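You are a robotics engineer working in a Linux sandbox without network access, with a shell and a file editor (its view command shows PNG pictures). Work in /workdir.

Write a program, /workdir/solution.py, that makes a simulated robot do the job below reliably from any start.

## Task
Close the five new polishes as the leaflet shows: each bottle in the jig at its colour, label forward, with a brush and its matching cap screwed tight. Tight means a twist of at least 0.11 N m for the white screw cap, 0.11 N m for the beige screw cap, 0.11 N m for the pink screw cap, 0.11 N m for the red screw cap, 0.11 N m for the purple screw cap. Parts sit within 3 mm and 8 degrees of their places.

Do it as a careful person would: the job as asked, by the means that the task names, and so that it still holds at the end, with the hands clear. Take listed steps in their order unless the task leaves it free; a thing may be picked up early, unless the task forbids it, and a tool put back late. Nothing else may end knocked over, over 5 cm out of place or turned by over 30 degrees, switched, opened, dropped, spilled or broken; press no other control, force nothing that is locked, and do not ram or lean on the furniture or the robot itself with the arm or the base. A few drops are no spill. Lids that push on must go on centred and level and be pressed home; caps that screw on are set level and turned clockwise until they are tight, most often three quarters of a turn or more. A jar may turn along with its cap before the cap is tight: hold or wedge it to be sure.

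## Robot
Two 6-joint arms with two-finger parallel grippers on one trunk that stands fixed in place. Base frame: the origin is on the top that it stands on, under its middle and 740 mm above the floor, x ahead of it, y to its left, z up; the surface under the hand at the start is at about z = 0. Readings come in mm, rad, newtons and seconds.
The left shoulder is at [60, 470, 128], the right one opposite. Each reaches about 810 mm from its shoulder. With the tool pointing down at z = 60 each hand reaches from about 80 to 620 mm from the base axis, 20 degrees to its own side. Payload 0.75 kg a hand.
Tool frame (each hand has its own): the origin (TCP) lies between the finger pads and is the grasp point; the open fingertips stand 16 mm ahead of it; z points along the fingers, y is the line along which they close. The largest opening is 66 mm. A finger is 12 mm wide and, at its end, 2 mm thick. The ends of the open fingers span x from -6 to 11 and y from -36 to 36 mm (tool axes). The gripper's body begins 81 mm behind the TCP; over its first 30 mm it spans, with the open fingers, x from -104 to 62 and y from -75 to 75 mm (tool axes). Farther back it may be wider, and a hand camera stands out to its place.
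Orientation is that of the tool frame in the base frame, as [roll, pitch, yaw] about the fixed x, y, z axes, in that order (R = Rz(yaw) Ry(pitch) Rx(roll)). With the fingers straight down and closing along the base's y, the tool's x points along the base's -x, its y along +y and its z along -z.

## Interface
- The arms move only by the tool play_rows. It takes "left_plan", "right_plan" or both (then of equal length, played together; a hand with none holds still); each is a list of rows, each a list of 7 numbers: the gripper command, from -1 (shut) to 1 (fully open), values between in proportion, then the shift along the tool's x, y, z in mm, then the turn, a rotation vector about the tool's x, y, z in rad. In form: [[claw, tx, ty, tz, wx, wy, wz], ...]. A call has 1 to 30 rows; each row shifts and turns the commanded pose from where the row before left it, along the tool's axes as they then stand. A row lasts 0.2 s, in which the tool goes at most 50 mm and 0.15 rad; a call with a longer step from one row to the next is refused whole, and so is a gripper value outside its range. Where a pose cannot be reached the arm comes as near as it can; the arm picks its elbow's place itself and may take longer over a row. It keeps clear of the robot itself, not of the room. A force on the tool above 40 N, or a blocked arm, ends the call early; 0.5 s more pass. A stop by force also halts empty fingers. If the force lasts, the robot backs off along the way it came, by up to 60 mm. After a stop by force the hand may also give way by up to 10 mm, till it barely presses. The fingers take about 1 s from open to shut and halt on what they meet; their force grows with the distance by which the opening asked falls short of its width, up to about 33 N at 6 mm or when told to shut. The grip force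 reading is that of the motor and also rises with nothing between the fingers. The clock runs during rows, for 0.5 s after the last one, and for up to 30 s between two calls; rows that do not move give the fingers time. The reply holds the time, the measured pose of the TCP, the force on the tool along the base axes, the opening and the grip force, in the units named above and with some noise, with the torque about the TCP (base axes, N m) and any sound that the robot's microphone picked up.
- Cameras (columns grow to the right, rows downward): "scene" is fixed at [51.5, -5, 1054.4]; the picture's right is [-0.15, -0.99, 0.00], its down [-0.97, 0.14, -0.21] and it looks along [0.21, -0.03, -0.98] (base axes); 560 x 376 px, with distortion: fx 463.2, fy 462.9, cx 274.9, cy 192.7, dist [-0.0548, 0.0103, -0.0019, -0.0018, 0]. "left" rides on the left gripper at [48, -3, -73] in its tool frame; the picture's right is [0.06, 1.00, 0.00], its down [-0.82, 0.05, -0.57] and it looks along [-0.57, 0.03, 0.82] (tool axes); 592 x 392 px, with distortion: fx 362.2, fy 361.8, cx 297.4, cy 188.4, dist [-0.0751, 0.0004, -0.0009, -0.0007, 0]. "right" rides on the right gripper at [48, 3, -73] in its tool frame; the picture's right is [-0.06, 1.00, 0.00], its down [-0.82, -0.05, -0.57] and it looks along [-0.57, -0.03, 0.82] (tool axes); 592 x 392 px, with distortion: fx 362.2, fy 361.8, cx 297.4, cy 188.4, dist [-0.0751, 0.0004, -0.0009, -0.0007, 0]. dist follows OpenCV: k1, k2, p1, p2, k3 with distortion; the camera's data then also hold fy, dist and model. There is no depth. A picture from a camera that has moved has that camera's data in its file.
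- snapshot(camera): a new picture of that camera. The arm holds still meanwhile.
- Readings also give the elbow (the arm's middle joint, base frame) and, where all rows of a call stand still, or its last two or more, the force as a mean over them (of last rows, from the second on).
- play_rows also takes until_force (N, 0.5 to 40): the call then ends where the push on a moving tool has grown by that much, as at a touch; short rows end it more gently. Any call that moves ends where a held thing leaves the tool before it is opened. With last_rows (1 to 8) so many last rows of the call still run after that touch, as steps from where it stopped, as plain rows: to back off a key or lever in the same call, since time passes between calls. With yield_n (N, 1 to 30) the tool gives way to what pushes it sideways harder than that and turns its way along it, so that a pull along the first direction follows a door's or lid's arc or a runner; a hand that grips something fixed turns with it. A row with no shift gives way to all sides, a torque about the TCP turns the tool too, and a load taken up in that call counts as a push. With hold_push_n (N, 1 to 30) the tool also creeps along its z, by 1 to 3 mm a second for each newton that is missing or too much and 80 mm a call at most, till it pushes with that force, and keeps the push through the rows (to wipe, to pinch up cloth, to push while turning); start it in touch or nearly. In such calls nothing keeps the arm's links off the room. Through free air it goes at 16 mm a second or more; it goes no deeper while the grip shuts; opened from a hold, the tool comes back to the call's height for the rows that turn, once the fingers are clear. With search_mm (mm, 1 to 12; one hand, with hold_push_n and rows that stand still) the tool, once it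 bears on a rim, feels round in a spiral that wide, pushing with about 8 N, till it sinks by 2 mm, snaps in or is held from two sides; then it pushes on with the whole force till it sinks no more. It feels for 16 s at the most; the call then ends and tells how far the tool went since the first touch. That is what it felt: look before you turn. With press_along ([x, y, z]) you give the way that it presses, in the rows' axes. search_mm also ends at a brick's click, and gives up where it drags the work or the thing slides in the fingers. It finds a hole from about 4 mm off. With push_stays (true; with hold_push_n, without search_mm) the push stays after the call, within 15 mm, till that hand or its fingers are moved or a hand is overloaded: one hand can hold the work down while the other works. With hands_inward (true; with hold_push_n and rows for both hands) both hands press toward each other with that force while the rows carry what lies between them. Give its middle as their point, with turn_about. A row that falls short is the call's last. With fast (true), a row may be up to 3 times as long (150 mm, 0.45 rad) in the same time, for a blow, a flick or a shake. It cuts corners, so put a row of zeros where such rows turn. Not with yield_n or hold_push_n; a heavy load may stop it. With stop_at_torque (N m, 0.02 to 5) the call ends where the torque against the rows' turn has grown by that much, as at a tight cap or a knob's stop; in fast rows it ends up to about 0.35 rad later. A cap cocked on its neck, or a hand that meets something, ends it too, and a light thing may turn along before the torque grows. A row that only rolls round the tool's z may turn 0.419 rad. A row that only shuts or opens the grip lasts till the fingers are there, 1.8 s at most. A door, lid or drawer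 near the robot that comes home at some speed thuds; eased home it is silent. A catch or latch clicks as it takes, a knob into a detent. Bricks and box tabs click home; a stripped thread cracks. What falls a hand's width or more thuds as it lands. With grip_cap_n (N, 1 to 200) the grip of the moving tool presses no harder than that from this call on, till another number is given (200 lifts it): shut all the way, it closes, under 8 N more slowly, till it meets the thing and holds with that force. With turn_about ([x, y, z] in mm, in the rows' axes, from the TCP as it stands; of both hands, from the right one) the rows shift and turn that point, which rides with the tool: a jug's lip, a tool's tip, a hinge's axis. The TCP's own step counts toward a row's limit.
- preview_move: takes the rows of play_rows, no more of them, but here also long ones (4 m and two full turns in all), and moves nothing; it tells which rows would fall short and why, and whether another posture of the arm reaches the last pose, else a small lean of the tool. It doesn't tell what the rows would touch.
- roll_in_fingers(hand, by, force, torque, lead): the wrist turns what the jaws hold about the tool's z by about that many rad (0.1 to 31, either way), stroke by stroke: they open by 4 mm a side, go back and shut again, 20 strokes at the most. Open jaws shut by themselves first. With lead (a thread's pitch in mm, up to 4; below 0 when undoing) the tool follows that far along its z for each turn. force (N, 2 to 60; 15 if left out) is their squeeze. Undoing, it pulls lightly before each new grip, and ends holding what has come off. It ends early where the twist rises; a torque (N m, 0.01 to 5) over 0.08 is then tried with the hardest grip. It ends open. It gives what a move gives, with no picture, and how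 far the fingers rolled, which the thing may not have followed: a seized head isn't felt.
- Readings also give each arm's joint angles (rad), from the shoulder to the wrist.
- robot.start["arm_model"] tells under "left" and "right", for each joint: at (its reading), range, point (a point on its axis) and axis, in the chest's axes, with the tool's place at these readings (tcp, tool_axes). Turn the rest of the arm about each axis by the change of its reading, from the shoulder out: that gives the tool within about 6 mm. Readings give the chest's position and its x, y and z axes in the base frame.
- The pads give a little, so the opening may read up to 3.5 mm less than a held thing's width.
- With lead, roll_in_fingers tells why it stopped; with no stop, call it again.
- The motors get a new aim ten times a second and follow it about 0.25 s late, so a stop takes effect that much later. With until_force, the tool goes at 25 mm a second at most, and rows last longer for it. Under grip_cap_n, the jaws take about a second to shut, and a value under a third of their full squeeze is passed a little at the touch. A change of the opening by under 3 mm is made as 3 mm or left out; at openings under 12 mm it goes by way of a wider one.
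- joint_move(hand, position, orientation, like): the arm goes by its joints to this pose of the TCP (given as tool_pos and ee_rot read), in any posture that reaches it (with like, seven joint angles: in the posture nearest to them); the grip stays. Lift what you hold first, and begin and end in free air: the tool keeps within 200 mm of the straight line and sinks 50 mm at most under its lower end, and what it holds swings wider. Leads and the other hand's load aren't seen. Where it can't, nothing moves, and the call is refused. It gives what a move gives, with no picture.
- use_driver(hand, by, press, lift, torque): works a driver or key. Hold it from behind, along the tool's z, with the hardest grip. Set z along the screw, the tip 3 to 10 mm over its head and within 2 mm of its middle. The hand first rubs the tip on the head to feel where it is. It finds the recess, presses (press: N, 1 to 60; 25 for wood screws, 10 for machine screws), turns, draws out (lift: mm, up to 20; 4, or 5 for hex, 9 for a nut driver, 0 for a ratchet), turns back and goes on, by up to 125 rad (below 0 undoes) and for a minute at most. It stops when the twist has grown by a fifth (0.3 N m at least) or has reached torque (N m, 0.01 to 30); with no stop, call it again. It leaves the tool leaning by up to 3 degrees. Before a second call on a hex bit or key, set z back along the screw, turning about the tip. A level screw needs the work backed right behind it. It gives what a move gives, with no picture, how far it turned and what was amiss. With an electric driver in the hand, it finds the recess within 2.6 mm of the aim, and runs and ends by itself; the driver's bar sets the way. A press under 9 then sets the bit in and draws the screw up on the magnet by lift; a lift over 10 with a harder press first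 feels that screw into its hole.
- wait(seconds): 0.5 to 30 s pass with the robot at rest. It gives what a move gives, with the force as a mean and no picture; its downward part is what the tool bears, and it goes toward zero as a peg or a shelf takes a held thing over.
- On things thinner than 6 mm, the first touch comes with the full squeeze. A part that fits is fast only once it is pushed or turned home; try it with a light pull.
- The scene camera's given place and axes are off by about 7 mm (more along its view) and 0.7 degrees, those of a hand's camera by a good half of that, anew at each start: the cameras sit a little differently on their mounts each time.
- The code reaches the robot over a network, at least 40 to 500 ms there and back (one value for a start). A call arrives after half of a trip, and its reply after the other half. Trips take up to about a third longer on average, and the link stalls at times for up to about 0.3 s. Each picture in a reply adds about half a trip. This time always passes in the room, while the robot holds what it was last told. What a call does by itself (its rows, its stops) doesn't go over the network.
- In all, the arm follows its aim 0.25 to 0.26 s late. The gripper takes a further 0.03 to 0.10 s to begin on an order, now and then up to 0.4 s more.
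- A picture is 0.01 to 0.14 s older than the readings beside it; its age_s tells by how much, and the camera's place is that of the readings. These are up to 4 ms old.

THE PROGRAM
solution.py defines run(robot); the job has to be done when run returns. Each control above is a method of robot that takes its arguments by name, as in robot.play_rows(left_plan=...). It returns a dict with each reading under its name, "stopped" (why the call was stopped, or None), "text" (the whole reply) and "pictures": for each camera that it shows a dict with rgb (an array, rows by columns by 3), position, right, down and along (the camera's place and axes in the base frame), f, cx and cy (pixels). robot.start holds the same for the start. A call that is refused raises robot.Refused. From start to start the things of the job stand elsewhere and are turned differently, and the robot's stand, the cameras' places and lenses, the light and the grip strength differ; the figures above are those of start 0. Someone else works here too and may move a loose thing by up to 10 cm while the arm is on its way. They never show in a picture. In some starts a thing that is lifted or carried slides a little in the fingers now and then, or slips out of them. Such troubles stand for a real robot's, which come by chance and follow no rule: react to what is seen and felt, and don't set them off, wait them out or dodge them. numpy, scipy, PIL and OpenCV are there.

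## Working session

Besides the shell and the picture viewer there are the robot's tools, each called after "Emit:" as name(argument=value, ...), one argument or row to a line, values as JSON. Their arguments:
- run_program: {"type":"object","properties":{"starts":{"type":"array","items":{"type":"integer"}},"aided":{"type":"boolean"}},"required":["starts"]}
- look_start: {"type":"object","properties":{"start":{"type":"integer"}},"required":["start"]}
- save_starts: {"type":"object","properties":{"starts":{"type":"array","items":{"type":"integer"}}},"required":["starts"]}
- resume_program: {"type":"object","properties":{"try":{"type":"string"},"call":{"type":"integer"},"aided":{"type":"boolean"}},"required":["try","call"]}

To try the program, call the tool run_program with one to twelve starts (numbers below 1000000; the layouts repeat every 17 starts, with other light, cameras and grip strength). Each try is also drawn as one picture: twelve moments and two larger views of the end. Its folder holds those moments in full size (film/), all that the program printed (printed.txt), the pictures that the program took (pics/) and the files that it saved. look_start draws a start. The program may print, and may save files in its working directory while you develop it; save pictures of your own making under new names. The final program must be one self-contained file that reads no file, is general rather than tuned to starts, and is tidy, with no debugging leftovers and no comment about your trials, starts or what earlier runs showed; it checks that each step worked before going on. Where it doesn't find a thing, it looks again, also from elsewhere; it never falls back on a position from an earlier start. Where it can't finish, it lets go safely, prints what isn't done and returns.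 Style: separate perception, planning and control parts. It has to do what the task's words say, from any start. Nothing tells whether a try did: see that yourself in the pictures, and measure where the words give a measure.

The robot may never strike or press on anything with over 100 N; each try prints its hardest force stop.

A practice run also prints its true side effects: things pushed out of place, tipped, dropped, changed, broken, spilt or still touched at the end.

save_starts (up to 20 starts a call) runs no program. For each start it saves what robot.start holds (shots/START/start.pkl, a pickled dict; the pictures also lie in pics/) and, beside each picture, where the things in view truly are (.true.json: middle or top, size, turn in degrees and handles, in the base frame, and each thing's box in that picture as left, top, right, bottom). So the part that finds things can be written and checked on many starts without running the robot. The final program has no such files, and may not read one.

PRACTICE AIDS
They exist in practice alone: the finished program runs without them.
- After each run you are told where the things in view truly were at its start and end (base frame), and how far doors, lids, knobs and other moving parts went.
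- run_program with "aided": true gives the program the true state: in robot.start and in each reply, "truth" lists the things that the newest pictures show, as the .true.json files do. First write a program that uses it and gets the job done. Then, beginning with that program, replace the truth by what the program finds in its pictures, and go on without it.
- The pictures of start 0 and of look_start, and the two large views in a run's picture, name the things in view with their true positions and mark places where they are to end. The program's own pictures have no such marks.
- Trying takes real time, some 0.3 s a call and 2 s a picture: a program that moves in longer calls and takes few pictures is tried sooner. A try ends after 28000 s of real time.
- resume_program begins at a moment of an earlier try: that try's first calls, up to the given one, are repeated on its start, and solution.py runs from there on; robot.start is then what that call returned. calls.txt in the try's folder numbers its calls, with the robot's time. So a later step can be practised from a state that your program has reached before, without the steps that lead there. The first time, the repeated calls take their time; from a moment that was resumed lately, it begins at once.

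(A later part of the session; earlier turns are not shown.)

```bash
cd /workdir/dev; ls -la; cat base1.py; cat ctl1.py
```

```text
total 139820
drwxr-xr-x 2 agent agent      4096 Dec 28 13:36 .
drwxr-xr-x 7 agent agent      4096 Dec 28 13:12 ..
-rw-r--r-- 1 agent agent    105682 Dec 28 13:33 a.png
-rw-r--r-- 1 agent agent   2961292 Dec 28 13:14 b.png
-rw-r--r-- 1 agent agent      1857 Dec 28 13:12 base0.py
-rw-r--r-- 1 agent agent      3716 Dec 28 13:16 base1.py
-rw-r--r-- 1 agent agent      1306 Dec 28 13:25 cal_saved.py
-rw-r--r-- 1 agent agent      3085 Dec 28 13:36 ctl1.py
-rw-r--r-- 1 agent agent      2178 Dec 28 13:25 e1.py
-rw-r--r-- 1 agent agent       917 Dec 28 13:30 e2.py
-rw-r--r-- 1 agent agent      1980 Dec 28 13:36 e3.py
-rw-r--r-- 1 agent agent      4138 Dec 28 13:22 eng.py
-rw-r--r-- 1 agent agent      1307 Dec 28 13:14 geo.py
-rw-r--r-- 1 agent agent 134469631 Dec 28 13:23 jigfits.pkl
-rw-r--r-- 1 agent agent   2820683 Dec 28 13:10 m0.png
-rw-r--r-- 1 agent agent   2718475 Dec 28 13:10 m1.png
-rw-r--r-- 1 agent agent       752 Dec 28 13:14 mont.py
-rw-r--r-- 1 agent agent       988 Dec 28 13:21 plot.py
-rw-r--r-- 1 agent agent       951 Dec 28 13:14 t1.py
-rw-r--r-- 1 agent agent      1165 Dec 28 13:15 t2.py
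-rw-r--r-- 1 agent agent       729 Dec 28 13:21 t3.py
-rw-r--r-- 1 agent agent       320 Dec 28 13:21 t4.py
-rw-r--r-- 1 agent agent      1635 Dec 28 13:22 t5.py
-rw-r--r-- 1 agent agent      1976 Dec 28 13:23 t6.py
-rw-r--r-- 1 agent agent      2223 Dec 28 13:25 t7.py
-rw-r--r-- 1 agent agent       630 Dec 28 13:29 t8.py
-rw-r--r-- 1 agent agent       373 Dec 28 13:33 t9.py
import numpy as np, pickle, time, os
from scipy.spatial.transform import Rotation as Rot
np.set_printoptions(precision=2,suppress=True,linewidth=170)
LOG=[]
def pose_of(r,h):
    T=np.eye(4); T[:3,:3]=Rot.from_euler('xyz',r[h+'_ee_rot']).as_matrix(); T[:3,3]=r[h+'_tool_pos']; return T
def rx(a): c,s=np.cos(a),np.sin(a); return np.array([[1,0,0],[0,c,-s],[0,s,c]])
def ry(a): c,s=np.cos(a),np.sin(a); return np.array([[c,0,s],[0,1,0],[-s,0,c]])
def rz(a): c,s=np.cos(a),np.sin(a); return np.array([[c,-s,0],[s,c,0],[0,0,1]])
def frame(R=np.eye(3),p=(0,0,0)):
    T=np.eye(4); T[:3,:3]=R; T[:3,3]=p; return T
def tool(p,yaw=0,tilt=0):
    return frame(rz(np.radians(yaw))@ry(-np.radians(tilt))@np.diag([-1.,1,-1]),p)
UP=np.array([59.55,0,300.]); FORE=300.; HAND=199.8
LIM=np.array([[-3.05,3.05],[-1.81,1.22],[.035,3.1],[-3.05,3.05],[-1.83,2.199],[-3.05,3.05]])
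def shoulder(h): return np.array([60,470. if h=='left' else -470.,128])
def fk(h,q):
    R=rz(q[0])@ry(q[1]); p=shoulder(h)+R@UP; R=R@ry(q[2]); p=p+R[:,2]*FORE; R=R@rz(q[3])@ry(q[4])@rz(q[5])
    return frame(R,p+R[:,2]*HAND)
def ik(h,T,near=None):
    w=T[:3,3]-T[:3,2]*HAND-shoulder(h); q0=np.arctan2(w[1],w[0]); r=np.hypot(w[0],w[1]); d=np.linalg.norm(w); u=np.linalg.norm(UP); a=np.arctan2(UP[0],UP[2])
    c=(d*d-u*u-FORE**2)/(2*u*FORE)
    if abs(c)>.99: return None
    b=np.arccos(c); q2=b+a; q1=np.arctan2(r,w[2])-np.arctan2(FORE*np.sin(b),u+FORE*np.cos(b))-a
    W=(rz(q0)@ry(q1+q2)).T@T[:3,:3]
    q4=np.arccos(np.clip(W[2,2],-1,1)); q3=np.arctan2(W[1,2],W[0,2]); q5=np.arctan2(W[2,1],-W[2,0])
    q=np.array([q0,q1,q2,q3,q4,q5])
    return q if np.all(q>LIM[:,0]+.05) and np.all(q<LIM[:,1]-.05) else None
def joints(r,h):
    q=np.array(r[h+'_joint angles'])[[0,1,3,4,5,6]]
    return q*([-1,1,1,-1,1,-1] if h=='left' else 1)
class Bot:
    def __init__(s,robot):
        s.r=robot; s.last=robot.start; s.grip={'left':1.,'right':1.}
        LOG.append(('start',{},robot.start,None))
    def call(s,name,**k):
        r=getattr(s.r,name)(**k); LOG.append((name,k,r,None))
        if 'left_tool_pos' in r: s.last=r
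        return r
    def pose(s,h): return pose_of(s.last,h)
    def play(s,h,poses,hold=0,**k):
        rows=[]
        for A,B in zip(poses,poses[1:]):
            D=np.linalg.inv(A)@B
            rows.append([s.grip[h],*map(float,D[:3,3]),*map(float,Rot.from_matrix(D[:3,:3]).as_rotvec())])
        rows+=[[s.grip[h],0,0,0,0,0,0]]*hold
        for i in range(0,len(rows),30):
            r=s.call('play_rows',**{h+'_plan':rows[i:i+30]},**k)
            if r['stopped']: print('STOP',r['stopped']); break
        return r
    def move(s,h,T,step=30,ang=.12,hold=0,**k):
        A=s.pose(h); qa=ik(h,A); qb=ik(h,T)
        if qa is None: qa=joints(s.last,h)
        Rs=[fk(h,qa+(qb-qa)*t)[:3,:3] for t in np.linspace(0,1,21)]
        turn=max(Rot.from_matrix(a.T@b).magnitude() for a,b in zip(Rs,Rs[1:]))*20
        n=int(max(1,np.ceil(np.linalg.norm(T[:3,3]-A[:3,3])/step),np.ceil(turn/ang)))
        P=[frame(fk(h,qa+(qb-qa)*t)[:3,:3],A[:3,3]*(1-t)+T[:3,3]*t) for t in np.linspace(0,1,n+1)]
        P[0]=A
        return s.play(h,P,hold,**k)
    def err(s,h,T):
        M=s.pose(h); return np.r_[M[:3,3]-T[:3,3],Rot.from_matrix(M[:3,:3]@T[:3,:3].T).as_rotvec(degrees=True)]
    def shift(s,h,ds,hold=0,**k):
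        P=[s.pose(h)]
        for d in ds: P.append(frame(P[-1][:3,:3],P[-1][:3,3]+d))
        return s.play(h,P,hold,**k)
    def jaw(s,h,g,**k):
        s.grip[h]=g; return s.call('play_rows',**{h+'_plan':[[g,0,0,0,0,0,0]]},**k)
    def snap(s,c): return s.call('snapshot',camera=c)
    def truth(s,name): return [t for t in s.last['truth'] if name in t['name']]
def save():
    pickle.dump(LOG,open('log.pkl','wb'))
SLACK=np.array([.0022,.010,.006,.002,.002,.002]); STIR=np.array([.001,.005,.0025,.003,.004,.004])
def ik_any(h,T):
    global LIM
    old=LIM; LIM=LIM+[-.3,.3]
    try: return ik(h,T)
    finally: LIM=old
class Arm:
    def __init__(s,b,h,cal):
        s.b=b; s.h=h; s.dq=np.array(cal[0]); s.grip=1.; s.aim=s.q.copy()
    @property
    def q(s):
        q=ik_any(s.h,pose_of(s.b.last,s.h)); j=joints(s.b.last,s.h)
        return q if q is not None and np.abs(q-j).max()<.02 else j
    @property
    def pose(s): return fk(s.h,s.q+s.dq)
    def solve(s,T):
        q=ik(s.h,T)
        if q is None: raise ValueError(f'unreachable {T[:3,3]} {T[:3,2]}')
        return q-s.dq
    def run(s,Q,hold=0,free=True,**k):
        prev=s.q; start=prev; aims=[s.aim]; lag=np.clip(s.aim-prev,-SLACK,SLACK) if free else s.aim-prev
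        for q in Q:
            d=q-prev; go=np.abs(d)>STIR; lag=np.where(go,np.sign(d)*SLACK,lag); aims.append(q+lag); prev=np.where(go,q,prev)
        P=[fk(s.h,a) for a in aims]; s.b.grip[s.h]=s.grip
        r=s.b.play(s.h,P,hold,**k); s.aim=aims[-1]
        if r['stopped']: s.aim=s.q
        elif free: s.aim=s.q+np.clip(s.aim-s.q,-SLACK,SLACK)
        return r
    def go(s,T,step=30,ang=.11,**k):
        A=s.pose; qa=s.q; qb=s.solve(T)
        Rs=[fk(s.h,qa+(qb-qa)*t)[:3,:3] for t in np.linspace(0,1,21)]
        turn=max(Rot.from_matrix(a.T@b).magnitude() for a,b in zip(Rs,Rs[1:]))*20
        n=int(max(1,np.ceil(np.linalg.norm(T[:3,3]-A[:3,3])/step),np.ceil(turn/ang)))
        Q=[s.solve(frame(fk(s.h,qa+(qb-qa)*t+s.dq)[:3,:3],A[:3,3]*(1-t)+T[:3,3]*t)) for t in np.linspace(0,1,n+1)[1:]]
        return s.run(Q,**k)
    def err(s,T):
        M=s.pose; return np.r_[M[:3,3]-T[:3,3],Rot.from_matrix(M[:3,:3]@T[:3,:3].T).as_rotvec(degrees=True)]
    def settle(s,T,tol=.5,n=8,ztol=2):
        out=[]; s.go(T,hold=3)
        for i in range(n):
            e=s.err(T); out.append((round(float(np.linalg.norm(e[:2])),1),round(float(e[2]),1)))
            if np.linalg.norm(e[:2])<tol and abs(e[2])<ztol: break
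            U=T.copy(); U[:2,3]+=.25*e[:2]
            if abs(e[2])<ztol: U[2,3]+=e[2]
            s.go(U,hold=2)
        say('settle',out,e[3:])
    def jaw(s,w,**k):
        s.grip=float(np.clip(w/33-1,-1,1)); r=s.b.jaw(s.h,s.grip,**k); r=s.b.call('wait',seconds=.5)
        say('jaw',w,r[s.h+'_opening'],r[s.h+'_grasp_force']); return r
    def status(s,tag,T=None):
        r=s.b.last; say(tag,'pos',s.pose[:3,3],'err',s.err(T) if T is not None else '','F',r[s.h+'_force'],'M',r[s.h+'_moment'],'op',r[s.h+'_opening'],r['stopped'],[l for l in r['text'].split('\n') if not l.startswith(('left','right','t:','chest'))])
OUT=open('out.txt','w')
def say(*a): print(f'[{len(LOG)}]',*a,file=OUT,flush=True)
def up(T,d): U=T.copy(); U[2,3]+=d; return U
def show(b,name,near=None):
    b.snap('scene')
    for t in b.truth(name) if 'truth' not in LOG[-1][2] else [t for t in LOG[-1][2]['truth'] if name in t['name']]:
        if near is None or np.linalg.norm(np.array(t['centre'][:2])-near[:2])<30: say('  truth',t['name'],t['centre'],t['yaw'],t['tilt'])
```

```bash
cd /workdir/dev; cat eng.py; cat geo.py; cat mont.py; cat e3.py; cat cal_saved.py | head -30
```

```text
import numpy as np, cv2
from scipy.spatial.transform import Rotation as Rot
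from base1 import frame, rx, ry, rz
def apply(T,P): return P@T[:3,:3].T+T[:3,3]
def nudge(T,x): return frame(Rot.from_rotvec(x[3:]).as_matrix()@T[:3,:3],T[:3,3]+x[:3])
def gap(T,T0): return np.r_[T[:3,3]-T0[:3,3],Rot.from_matrix(T[:3,:3]@T0[:3,:3].T).as_rotvec()]
class View:
    def __init__(s,p,pose=None):
        s.p=p; s.rgb=p['rgb']; s.lab=cv2.cvtColor(cv2.GaussianBlur(s.rgb.astype(np.float32)/255,(0,0),.6),cv2.COLOR_RGB2Lab)
        U,_,V=np.linalg.svd(np.c_[p['right'],p['down'],p['along']]); s.given=frame(U@V,p['position'])
        s.pose=s.given if pose is None else pose
        s.free=np.ones(s.rgb.shape[:2],np.uint8)
    def project(s,X):
        p=s.p; c=(X-s.pose[:3,3])@s.pose[:3,:3]; z=np.maximum(c[...,2],1); x=np.clip(c[...,0]/z,-1.5,1.5); y=np.clip(c[...,1]/z,-1.5,1.5)
        k1,k2,p1,p2,k3=p['dist']; r=np.minimum(x*x+y*y,2); d=1+k1*r+k2*r*r+k3*r**3
        return np.stack([p['f']*(x*d+2*p1*x*y+p2*(r+2*x*x))+p['cx'],p['fy']*(y*d+p1*(r+2*y*y)+2*p2*x*y)+p['cy']],-1)
    def rays(s,uv):
        p=s.p; K=np.array([[p['f'],0,p['cx']],[0,p['fy'],p['cy']],[0,0,1]])
        n=cv2.undistortPoints(np.asarray(uv,float).reshape(-1,1,2),K,np.asarray(p['dist'],float)).reshape(-1,2)
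        return np.c_[n,np.ones(len(n))]@s.pose[:3,:3].T
    def sample(s,im,uv,mode=cv2.INTER_LINEAR):
        sh=uv.shape[:-1]; m=uv.reshape(sh[0],-1,2).astype(np.float32)
        return cv2.remap(im,m,None,mode).reshape(sh+im.shape[2:])
    def edges(s,uv,t,reach):
        n=np.c_[-t[:,1],t[:,0]]; d=np.arange(-reach-1,reach+1.01,.5)
        G=uv[:,None,None]+d[None,:,None,None]*n[:,None,None]+np.array([-2,0,2.])[None,None,:,None]*t[:,None,None]
        prof=s.sample(s.lab,G).mean(2); ok=s.sample(s.free,G,cv2.INTER_NEAREST).min(2)>0
        g=np.linalg.norm((prof[:,2:]-prof[:,:-2])*[1,1.3,1.3],axis=2)
        a,b,c=g[:,:-2],g[:,1:-1],g[:,2:]
        pk=(b>a)&(b>=c)&ok[:,:-4]&ok[:,4:]
        off=d[2:-2]+.25*(a-c)/np.minimum(a-2*b+c,-1e-6)
        return n,off,np.where(pk,b*b/(b*b+2.5**2),0)**2,ok[:,len(d)//2]
def targets(v,P,D,sig):
    uv=v.project(P); t=v.project(P+D*.1)-uv; t/=np.linalg.norm(t,axis=1,keepdims=True)+1e-9
    n,off,L,ok=v.edges(uv,t,np.ceil(2.5*sig+1))
    w=L*np.exp(-.5*np.minimum((off/sig)**2,50))*ok[:,None]; W=w.sum(1)
    return uv,n,(w*off).sum(1)/(W+1e-9),W/(W+.15),ok
def fit(v,outline,T0,sigma,scales=(8,6,4,3,2,1.5,1,1),iters=3):
    T=T0; prior=np.diag(1/np.asarray(sigma,float)**2)
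    for sig in scales:
        for _ in range(iters):
            P,D=outline(apply(np.linalg.inv(T),v.pose[:3,3])); P=apply(T,P); D=D@T[:3,:3].T
            uv,n,d,w,ok=targets(v,P,D,sig)
            g=np.stack([((v.project(P+e*.05)-uv)*n).sum(1)/.05 for e in np.eye(3)],1)
            J=np.c_[g,np.cross(P-T[:3,3],g)]
            H=(J.T*w)@J/(2*sig)**2
            T=nudge(T,np.linalg.solve(H+prior,(J.T*w)@d/(2*sig)**2-prior@gap(T,T0)))
    return T,H,w[ok].mean() if ok.any() else 0,ok.sum()
def seg(a,b,step=2.5,trim=1.):
    a,b=np.array(a,float),np.array(b,float); l=np.linalg.norm(b-a); d=(b-a)/l
    t=np.linspace(trim,l-trim,max(2,int(l/step)))
    return np.c_[a+t[:,None]*d,np.tile(d,(len(t),1))]
def ring(c,r,n=24,a0=0,a1=2*np.pi):
    a=a0+(np.arange(n)+.5)/n*(a1-a0); z=0*a
    return np.c_[np.array(c)+r*np.c_[np.cos(a),np.sin(a),z],-np.sin(a),np.cos(a),z]
def rect(c,hx,hy,step=2.5,trim=1.5):
    K=[np.array(c)+[sx*hx,sy*hy,0] for sx,sy in((-1,-1),(1,-1),(1,1),(-1,1))]
    return np.vstack([seg(K[i],K[(i+1)%4],step,trim) for i in range(4)])
def draw(v,P,scale=1,im=None,col=(0,255,0)):
    if im is None: im=cv2.resize(v.rgb[...,::-1],None,fx=scale,fy=scale,interpolation=cv2.INTER_CUBIC)
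    for u in v.project(P):
        cv2.circle(im,tuple(np.round((u+.5)*scale-.5).astype(int)),1 if scale>2 else 0,col,-1)
    return im
def dark_mask(v):
    m=(v.lab[...,0]<.45*np.percentile(v.lab[...,0],85)).astype(np.uint8); m=cv2.morphologyEx(m,cv2.MORPH_OPEN,np.ones((5,5)))
    n,l=cv2.connectedComponents(m); ids=[l[385,30],l[385,560]]
    v.free=1-cv2.dilate((np.isin(l,ids)&(m>0)).astype(np.uint8),np.ones((9,9)))
import numpy as np, cv2, pickle, json, glob
from scipy.spatial.transform import Rotation as Rot
from scipy.optimize import least_squares
def camT(p):
    R=np.c_[p['right'],p['down'],p['along']]; U,_,V=np.linalg.svd(R)
    T=np.eye(4); T[:3,:3]=U@V; T[:3,3]=p['position']; return T
def proj(p,T,X):
    X=np.atleast_2d(X); c=(X-T[:3,3])@T[:3,:3]; x=c[:,0]/c[:,2]; y=c[:,1]/c[:,2]
    k1,k2,p1,p2,k3=p['dist']; r=x*x+y*y; d=1+k1*r+k2*r*r+k3*r**3
    return np.c_[p['f']*(x*d+2*p1*x*y+p2*(r+2*x*x))+p['cx'],p['fy']*(y*d+p1*(r+2*y*y)+2*p2*x*y)+p['cy']]
def rectify(p,T,x0,x1,y0,y1,z,s=4):
    xs=np.arange(x1,x0,-1/s); ys=np.arange(y1,y0,-1/s); X,Y=np.meshgrid(xs,ys,indexing='ij')
    uv=proj(p,T,np.c_[X.ravel(),Y.ravel(),np.full(X.size,z)]).reshape(*X.shape,2).astype(np.float32)
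    return cv2.remap(p['rgb'][...,::-1].copy(),uv[...,0],uv[...,1],cv2.INTER_CUBIC)
def load(run): return pickle.load(open(glob.glob(f'/workdir/runs/{run}*/log.pkl')[0],'rb'))
def pose_of(r,h):
    T=np.eye(4); T[:3,:3]=Rot.from_euler('xyz',r[h+'_ee_rot']).as_matrix(); T[:3,3]=r[h+'_tool_pos']; return T
def snaps(L):
    out=[];last=None
    for n,k,r,c in L:
        if 'left_tool_pos' in r: last=r
        if n=='snapshot':
            for h,p in r['pictures'].items(): out.append((h,p,last,r.get('truth')))
    return out
import cv2,numpy as np,sys,glob
def mont(ims,out='/workdir/dev/a.png',cols=3,labels=None):
    ims=[i.copy() for i in ims]
    h=max(i.shape[0] for i in ims); w=max(i.shape[1] for i in ims)
    ims=[cv2.copyMakeBorder(i,0,h-i.shape[0],0,w-i.shape[1],0) for i in ims]
    if labels:
        for i,l in zip(ims,labels): cv2.putText(i,str(l),(3,h-5),0,.45,(0,255,255),1)
    while len(ims)%cols: ims.append(np.zeros_like(ims[0]))
    cv2.imwrite(out,np.vstack([np.hstack(ims[r:r+cols]) for r in range(0,len(ims),cols)]))
if __name__=='__main__':
    d=sys.argv[1]; fs=[glob.glob(f'/workdir/runs/{d}*/pics/{int(n):03d}_*.png')[0] for n in sys.argv[2:]]
    mont([cv2.imread(f) for f in fs],labels=[f.split('/')[-1] for f in fs],cols=3 if len(fs)>4 else 2)
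def run(robot):
    b=Bot(robot); L=Arm(b,'left',CAL['0']['left']); R=Arm(b,'right',CAL['0']['right'])
    try:
        c=np.array([185,-128,11.]); a=np.array([-.94,-.34,0])
        G=tool(c-a*5,20,-38); G[:3,3]-=G[:3,2]*12
        R.go(up(R.pose,50)); R.go(up(G,100)); b.snap('right'); R.jaw(40); R.settle(up(G,30)); b.snap('right'); R.settle(G,ztol=1.2); b.snap('right'); b.snap('scene')
        R.jaw(0); R.status('gripped',G); b.snap('right')
        cap=frame(np.c_[np.cross([0,0,1],-a),[0,0,1],-a],c); hold=np.linalg.inv(R.pose)@cap
        R.go(up(G,100),step=12,hold=1); b.snap('right'); show(b,'beige screw')
        P=tool([0,0,0],30,52); P[:3,3]=np.array([306.5,54.3,61+16.])-P[:3,:3]@hold[:3,3]
        R.go(up(P,60)); b.snap('right'); R.settle(up(P,16)); b.snap('right'); show(b,'beige screw')
        for dz in (12,9,6,3,0,-2,-4,-6,-8,-10):
            R.go(up(P,dz),step=4,hold=2); R.status(f'down {dz}',up(P,dz))
            if dz%3==0: b.snap('right')
            if R.err(up(P,dz))[2]>3.5: break
        show(b,'beige screw'); R.go(R.pose)
        R.jaw(36); R.status('released'); b.snap('right'); show(b,'beige screw'); R.go(up(P,60),step=12); b.snap('right'); show(b,'beige screw')
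        R.go(tool([280,-330,200],20))
        z=[t for t in LOG[-2][2]['truth'] if 'beige screw' in t['name']][0]['centre'][2] if 0 else None
        b.snap('scene'); z=[t for t in LOG[-1][2]['truth'] if 'beige screw' in t['name']][0]['centre'][2]
        S=tool([306.5,54.3,z+16-2],50); L.go(up(S,60)); L.jaw(38); b.snap('left'); L.settle(up(S,25)); b.snap('left'); L.settle(S); b.snap('left')
        L.jaw(0); L.status('gripped',S); b.snap('left'); say(b.last['text'])
        for i in range(16):
            r=b.call('play_rows',left_plan=[[-1,0,0,.1,0,0,.2]]*1+[[-1,0,0,0,0,0,0]]*2); L.status(f'turn {i} {L.q[5]:.2f}',S)
            if i%4==3: show(b,'beige screw')
            if abs(r['left_moment'][2])>.2 or L.q[5]>2.7: break
        b.snap('left')
    finally: save()
CAL={'0': {'left': ([-0.02461, 0.00919, -0.00926, 0.06879, -0.00198, -0.0385], [[0.05999, -0.81727, -0.57312, 42.89652], [0.99817, 0.05312, 0.02872, -3.17668], [0.00697, -0.57379, 0.81897, -72.38177], [0.0, 0.0, 0.0, 1.0]]), 'right': ([-0.01042, -0.00304, 0.00693, 0.03594, -0.00534, 0.04282], [[-0.06325, -0.81578, -0.5749, 42.08108], [0.99799, -0.05033, -0.0384, 3.80034], [0.00239, -0.57617, 0.81732, -72.85219], [0.0, 0.0, 0.0, 1.0]])}, '5': {'left': ([-0.00274, -0.00206, 0.00289, 0.00612, -0.00264, -0.01097], [[0.06107, -0.8152, -0.57596, 45.0747], [0.99812, 0.04682, 0.03956, 1.12712], [-0.00528, -0.57729, 0.81652, -75.33849], [0.0, 0.0, 0.0, 1.0]]), 'right': ([0.00275, 0.00229, -0.00087, -0.00658, 0.00039, 0.00639], [[-0.06165, -0.81448, -0.57691, 44.94645], [0.99809, -0.0524, -0.03269, -0.63702], [-0.0036, -0.57782, 0.81615, -70.7615], [0.0, 0.0, 0.0, 1.0]])}, '9': {'left': ([0.00139, -0.0058, 0.0086, -0.01092, -0.01397, 0.03192], [[0.0596, -0.81374, -0.57817, 53.81342], [0.99822, 0.04679, 0.03705, -3.55552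], [-0.0031, -0.57935, 0.81507, -74.5893], [0.0, 0.0, 0.0, 1.0]]), 'right': ([0.00122, 0.00027, 0.0043, 0.01112, -0.01361, 0.02065], [[-0.06077, -0.81622, -0.57453, 50.072], [0.99808, -0.05653, -0.02526, 3.20252], [-0.01186, -0.57496, 0.81809, -78.65613], [0.0, 0.0, 0.0, 1.0]])}}
```

```bash
cd /workdir/dev; ls ../runs/007_start0/pics; cat ../runs/007_start0/out.txt | cut -c1-260; python3 mont.py 007 $(ls ../runs/007_start0/pics | grep png | grep -v scene | cut -c1-3 | sort -u | tail -n 16 | head -12)
```

```text
230_right.json
230_right.png
243_right.json
243_right.png
254_right.json
254_right.png
255_scene.json
255_scene.png
258_right.json
258_right.png
260_right.json
260_right.png
261_scene.json
261_scene.png
263_right.json
263_right.png
273_right.json
273_right.png
274_scene.json
274_scene.png
276_right.json
276_right.png
278_right.json
278_right.png
280_right.json
280_right.png
282_right.json
282_right.png
284_right.json
284_right.png
288_right.json
288_right.png
292_scene.json
292_scene.png
296_right.json
296_right.png
297_scene.json
297_scene.png
299_right.json
299_right.png
300_scene.json
300_scene.png
302_scene.json
302_scene.png
306_left.json
306_left.png
312_left.json
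312_left.png
323_left.json
323_left.png
326_left.json
326_left.png
332_scene.json
332_scene.png
337_scene.json
337_scene.png
342_scene.json
342_scene.png
347_scene.json
347_scene.png
348_left.json
348_left.png
[6] jaw 40 39.9 0.1
[15] settle [(1.2, 4.2), (2.0, -1.3), (0.9, -1.7), (0.6, -1.9), (0.6, -2.1), (0.7, -2.1), (0.7, -1.6), (1.0, -1.8)] [-0.14  0.03 -0.19]
[25] settle [(0.6, -0.8), (1.0, -2.6), (0.9, -1.4), (0.5, -1.2), (0.2, -1.4), (0.2, -1.2), (0.6, -0.1), (0.5, 0.2)] [-0.05 -0.23  0.04]
[29] jaw 0 21.0 32.8
[29] gripped pos [ 195.89 -123.96   21.33] err [-0.75 -0.19  0.87  0.    0.11 -0.38] F [4.6, 5.5, -0.2] M [-0.02, 0.07, 0.03] op 21.0 None []
[33]   truth beige screw cap [185.0, -129.0, 111.0] 110.0 90
[43] settle [(0.5, 5.3), (0.7, 0.2), (1.0, -3.8), (0.7, -3.2), (0.8, -1.7), (1.2, -0.7), (1.0, -0.5), (0.4, -1.1)] [-0.09 -0.05  0.13]
[45]   truth beige screw cap [305.0, 54.0, 92.0] -152.0 0
[46] down 12 pos [297.04  49.02 103.71] err [-0.42 -0.23  3.12  0.17 -0.   -0.02] F [-0.2, -1.0, 2.5] M [-0.09, -0.05, -0.11] op 21.0 None []
[48] down 9 pos [297.31  49.54  98.15] err [-0.15  0.28  0.55  0.44  0.12 -0.15] F [0.3, 1.5, 2.0] M [-0.1, -0.02, -0.19] op 21.0 None []
[50] down 6 pos [297.22  49.3   94.75] err [-0.24  0.04  0.16 -0.15 -0.1   0.11] F [0.3, 1.0, 2.6] M [-0.03, 0.05, -0.14] op 21.0 None []
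[52] down 3 pos [297.14  49.45  91.46] err [-0.32  0.19 -0.13 -0.43 -0.25  0.27] F [-0.1, 0.7, 2.3] M [-0.08, -0.01, -0.17] op 21.0 None []
[54] down 0 pos [296.6   50.12  89.12] err [-0.86  0.86  0.53  0.33  0.16  0.29] F [-0.1, 1.3, 2.3] M [-0.12, -0.1, -0.09] op 21.0 None []
[56] down -2 pos [297.83  49.44  85.7 ] err [ 0.37  0.18 -0.9   0.4   0.01 -0.25] F [0.1, 0.8, 1.6] M [0.09, 0.12, 0.08] op 21.0 None []
[57] down -4 pos [297.51  48.23  84.6 ] err [ 0.04 -1.03  0.01 -0.09 -0.06 -0.09] F [-0.7, 1.5, 1.4] M [-0.06, -0.01, -0.15] op 21.0 None []
[58] down -6 pos [297.12  48.5   82.03] err [-0.34 -0.75 -0.57 -0.18  0.01  0.03] F [0.0, -1.1, 2.3] M [-0.03, 0.04, -0.14] op 21.0 None []
[60] down -8 pos [297.25  48.88  81.91] err [-0.21 -0.38  1.32 -0.27 -0.27  0.22] F [-1.0, -3.5, 4.7] M [-0.05, 0.07, -0.08] op 21.0 None []
[61] down -10 pos [298.2   50.16  81.7 ] err [ 0.74  0.9   3.11  0.09 -0.43  0.08] F [-1.6, -7.5, 6.5] M [-0.03, -0.02, 0.12] op 21.0 None []
[62]   truth beige screw cap [307.0, 55.0, 71.0] -152.0 0
[65] jaw 36 36.0 0.0
[65] released pos [298.27  49.96  76.86] err  F [-0.9, -2.6, 1.3] M [-0.06, -0.09, -0.08] op 36.0 None []
[67]   truth beige screw cap [307.0, 55.0, 71.0] -152.0 0
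[70]   truth beige screw cap [307.0, 55.0, 71.0] -152.0 0
[75] jaw 38 38.1 0.1
[81] settle [(1.4, 0.3), (1.0, -0.1), (0.1, -4.0), (0.1, -3.4), (0.2, -0.4)] [-0.12 -0.02  0.09]
[91] settle [(1.0, 3.2), (1.2, -0.0), (0.9, -3.2), (0.6, -1.8), (1.3, -1.9), (1.1, -3.9), (0.9, -3.2), (0.8, -1.2)] [ 0.04  0.33 -0.18]
[94] jaw 0 20.4 32.8
[94] gripped pos [306.25  54.05  82.08] err [-0.25 -0.25 -2.92 -0.03  0.09 -0.21] F [3.6, -6.6, 0.7] M [0.14, 0.13, -0.02] op 20.4 None []
[95] t: 351.2
left_tool_pos: [303.9, 55.3, 84.3]
left_ee_rot: [3.119, -0.064, -2.267]
left_force: [3.6, -6.6, 0.7]
left_mean force: [4.4, -6.74, 0.01]
left_moment: [0.14, 0.13, -0.02]
left_opening: 20.4
left_grasp_force: 32.8
left_joint angles: [1.011, 0.485, 0.0, 1.363, 0.072, 1.297, 1.864]
left_elbow: [162.0, 306.9, 365.8]
right_tool_pos: [278.8, -335.4, 204.0]
right_ee_rot: [-3.129, 0.012, -2.745]
right_force: [0.6, 0.6, -0.1]
right_mean force: [1.08, 0.69, 0.32]
right_moment: [-0.02, -0.01, -0.03]
right_opening: 36.0
right_grasp_force: 0.1
right_joint angles: [0.562, -0.339, 0.0, 2.0, -0.014, 1.471, 0.166]
right_elbow: [23.0, -493.1, 431.0]
chest position: [-0.1, -0.3, 128.1]
chest axes: [[1.0, 0.0, 0.0], [0.0, 1.0, 0.0], [0.0, 0.0, 1.0]]
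[96] turn 0 -1.68 pos [305.46  54.03  82.21] err [ -1.04  -0.27  -2.79   0.06   0.01 -11.19] F [1.7, -1.7, -0.6] M [-0.15, -0.14, 0.02] op 20.4 None []
[97] turn 1 -1.47 pos [305.56  54.14  82.41] err [ -0.94  -0.16  -2.59   0.01   0.   -22.79] F [2.6, -4.1, -0.6] M [-0.06, -0.09, 0.02] op 20.4 None []
[98] turn 2 -1.28 pos [305.37  54.23  82.42] err [ -1.13  -0.07  -2.58   0.08  -0.03 -34.06] F [2.8, -3.7, 0.5] M [0.01, -0.01, 0.08] op 20.4 None []
[99] turn 3 -1.08 pos [305.38  54.43  82.32] err [ -1.12   0.13  -2.68   0.08   0.   -45.44] F [0.6, -1.5, 0.4] M [-0.19, -0.05, 0.07] op 20.4 None []
[100]   truth beige screw cap [306.0, 54.0, 71.0] 163.0 0
[101] turn 4 -0.88 pos [305.38  54.53  82.53] err [ -1.12   0.23  -2.47   0.1   -0.01 -56.84] F [-0.5, 0.5, 0.3] M [-0.2, -0.06, 0.04] op 20.4 None []
[102] turn 5 -0.68 pos [305.38  54.54  82.82] err [ -1.12   0.24  -2.18   0.08   0.06 -68.58] F [-0.4, 0.4, -0.4] M [-0.21, -0.07, 0.1] op 20.4 None []
[103] turn 6 -0.47 pos [305.58  54.64  83.01] err [ -0.92   0.34  -1.99   0.     0.03 -80.05] F [-1.7, 1.1, -0.3] M [-0.07, -0.09, 0.01] op 20.4 None []
[104] turn 7 -0.28 pos [305.49  54.63  83.14] err [ -1.01   0.33  -1.86   0.15   0.04 -91.52] F [1.3, -2.3, -0.3] M [0.03, 0.01, -0.01] op 20.4 None []
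[105]   truth beige screw cap [306.0, 54.0, 72.0] 117.0 0
[106] turn 8 -0.08 pos [305.69  54.74  83.32] err [  -0.81    0.44   -1.68    0.08    0.07 -102.65] F [-0.8, 1.0, -0.4] M [-0.16, -0.03, 0.09] op 20.4 None []
[107] turn 9 0.12 pos [305.79  54.83  83.33] err [  -0.71    0.53   -1.67    0.1     0.   -114.09] F [0.5, -0.1, 0.1] M [-0.13, -0.03, 0.04] op 20.4 None []
[108] turn 10 0.32 pos [305.98  54.83  83.52] err [  -0.52    0.53   -1.48    0.06   -0.04 -125.8 ] F [2.5, -3.8, -0.2] M [0.14, 0.17, 0.05] op 20.4 None []
[109] turn 11 0.53 pos [306.18  54.96  83.59] err [  -0.32    0.66   -1.41   -0.1    -0.05 -137.22] F [1.1, -1.9, 0.2] M [0.08, -0.02, 0.01] op 20.4 None []
[110]   truth beige screw cap [306.0, 54.0, 72.0] 71.0 0
[111] turn 12 0.72 pos [306.08  54.94  83.72] err [  -0.42    0.64   -1.28    0.05   -0.05 -148.51] F [1.4, -2.6, -0.7] M [0.08, 0.06, 0.02] op 20.4 None []
[112] turn 13 0.92 pos [306.19  54.93  83.84] err [  -0.31    0.63   -1.16    0.16    0.01 -160.02] F [-0.1, -0.5, 0.6] M [-0.1, 0.01, 0.07] op 20.4 None []
[113] turn 14 1.12 pos [306.38  54.94  83.82] err [  -0.12    0.64   -1.18    0.07   -0.1  -171.53] F [1.1, -2.0, 0.5] M [0.03, 0.06, 0.02] op 20.4 None []
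[114] turn 15 1.32 pos [306.38  54.94  83.92] err [ -0.12   0.64  -1.08  -0.13   0.06 177.31] F [1.2, -1.4, -0.2] M [-0.04, -0.05, 0.08] op 20.4 None []
[115]   truth beige screw cap [306.0, 54.0, 73.0] 26.0 0
```

View /workdir/dev/a.png

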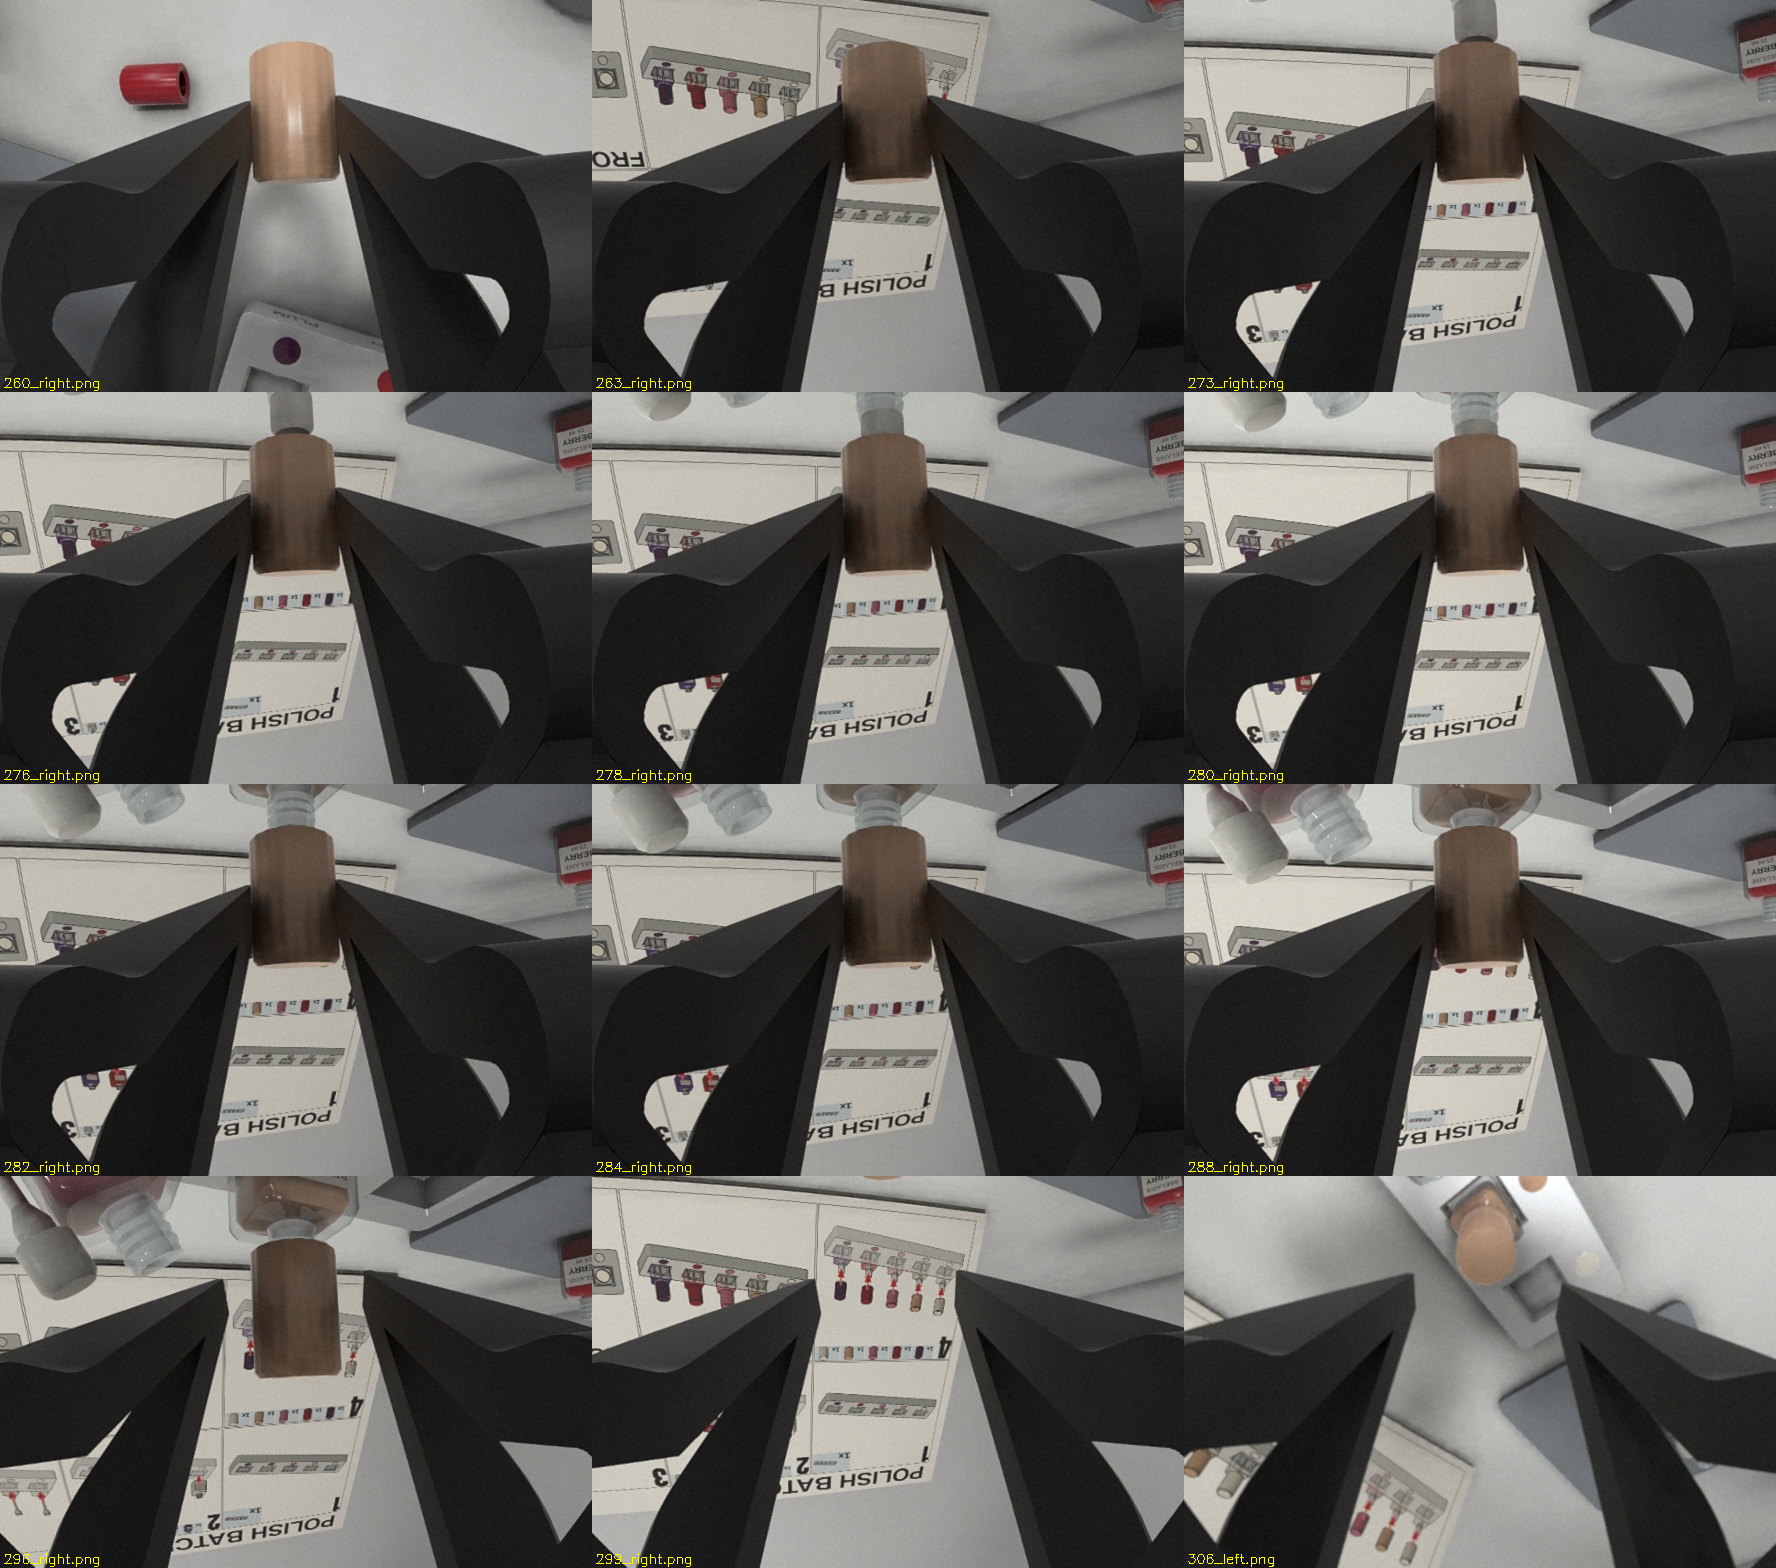

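View /workdir/start0/pics/000_scene.png

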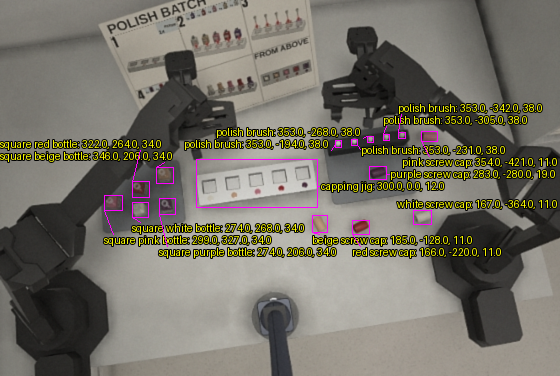

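```bash
cd /workdir/dev; sed -n '300,352p' ../runs/007_start0/calls.txt | cut -c1-150; python3 mont.py 007 312 323 326 348; cat ../runs/007_start0/printed.txt | tail -5; ls ../runs/007_start0
```

```text
300 367.6 s play_rows
301 369.0 s play_rows
302 369.2 s snapshot
303 370.7 s play_rows
304 372.1 s play_rows
305 373.5 s play_rows
306 374.9 s play_rows
307 375.1 s snapshot
308 375.5 s snapshot
calls.txt
film
film.png
log.pkl
out.txt
pics
printed.txt
solution.py
```

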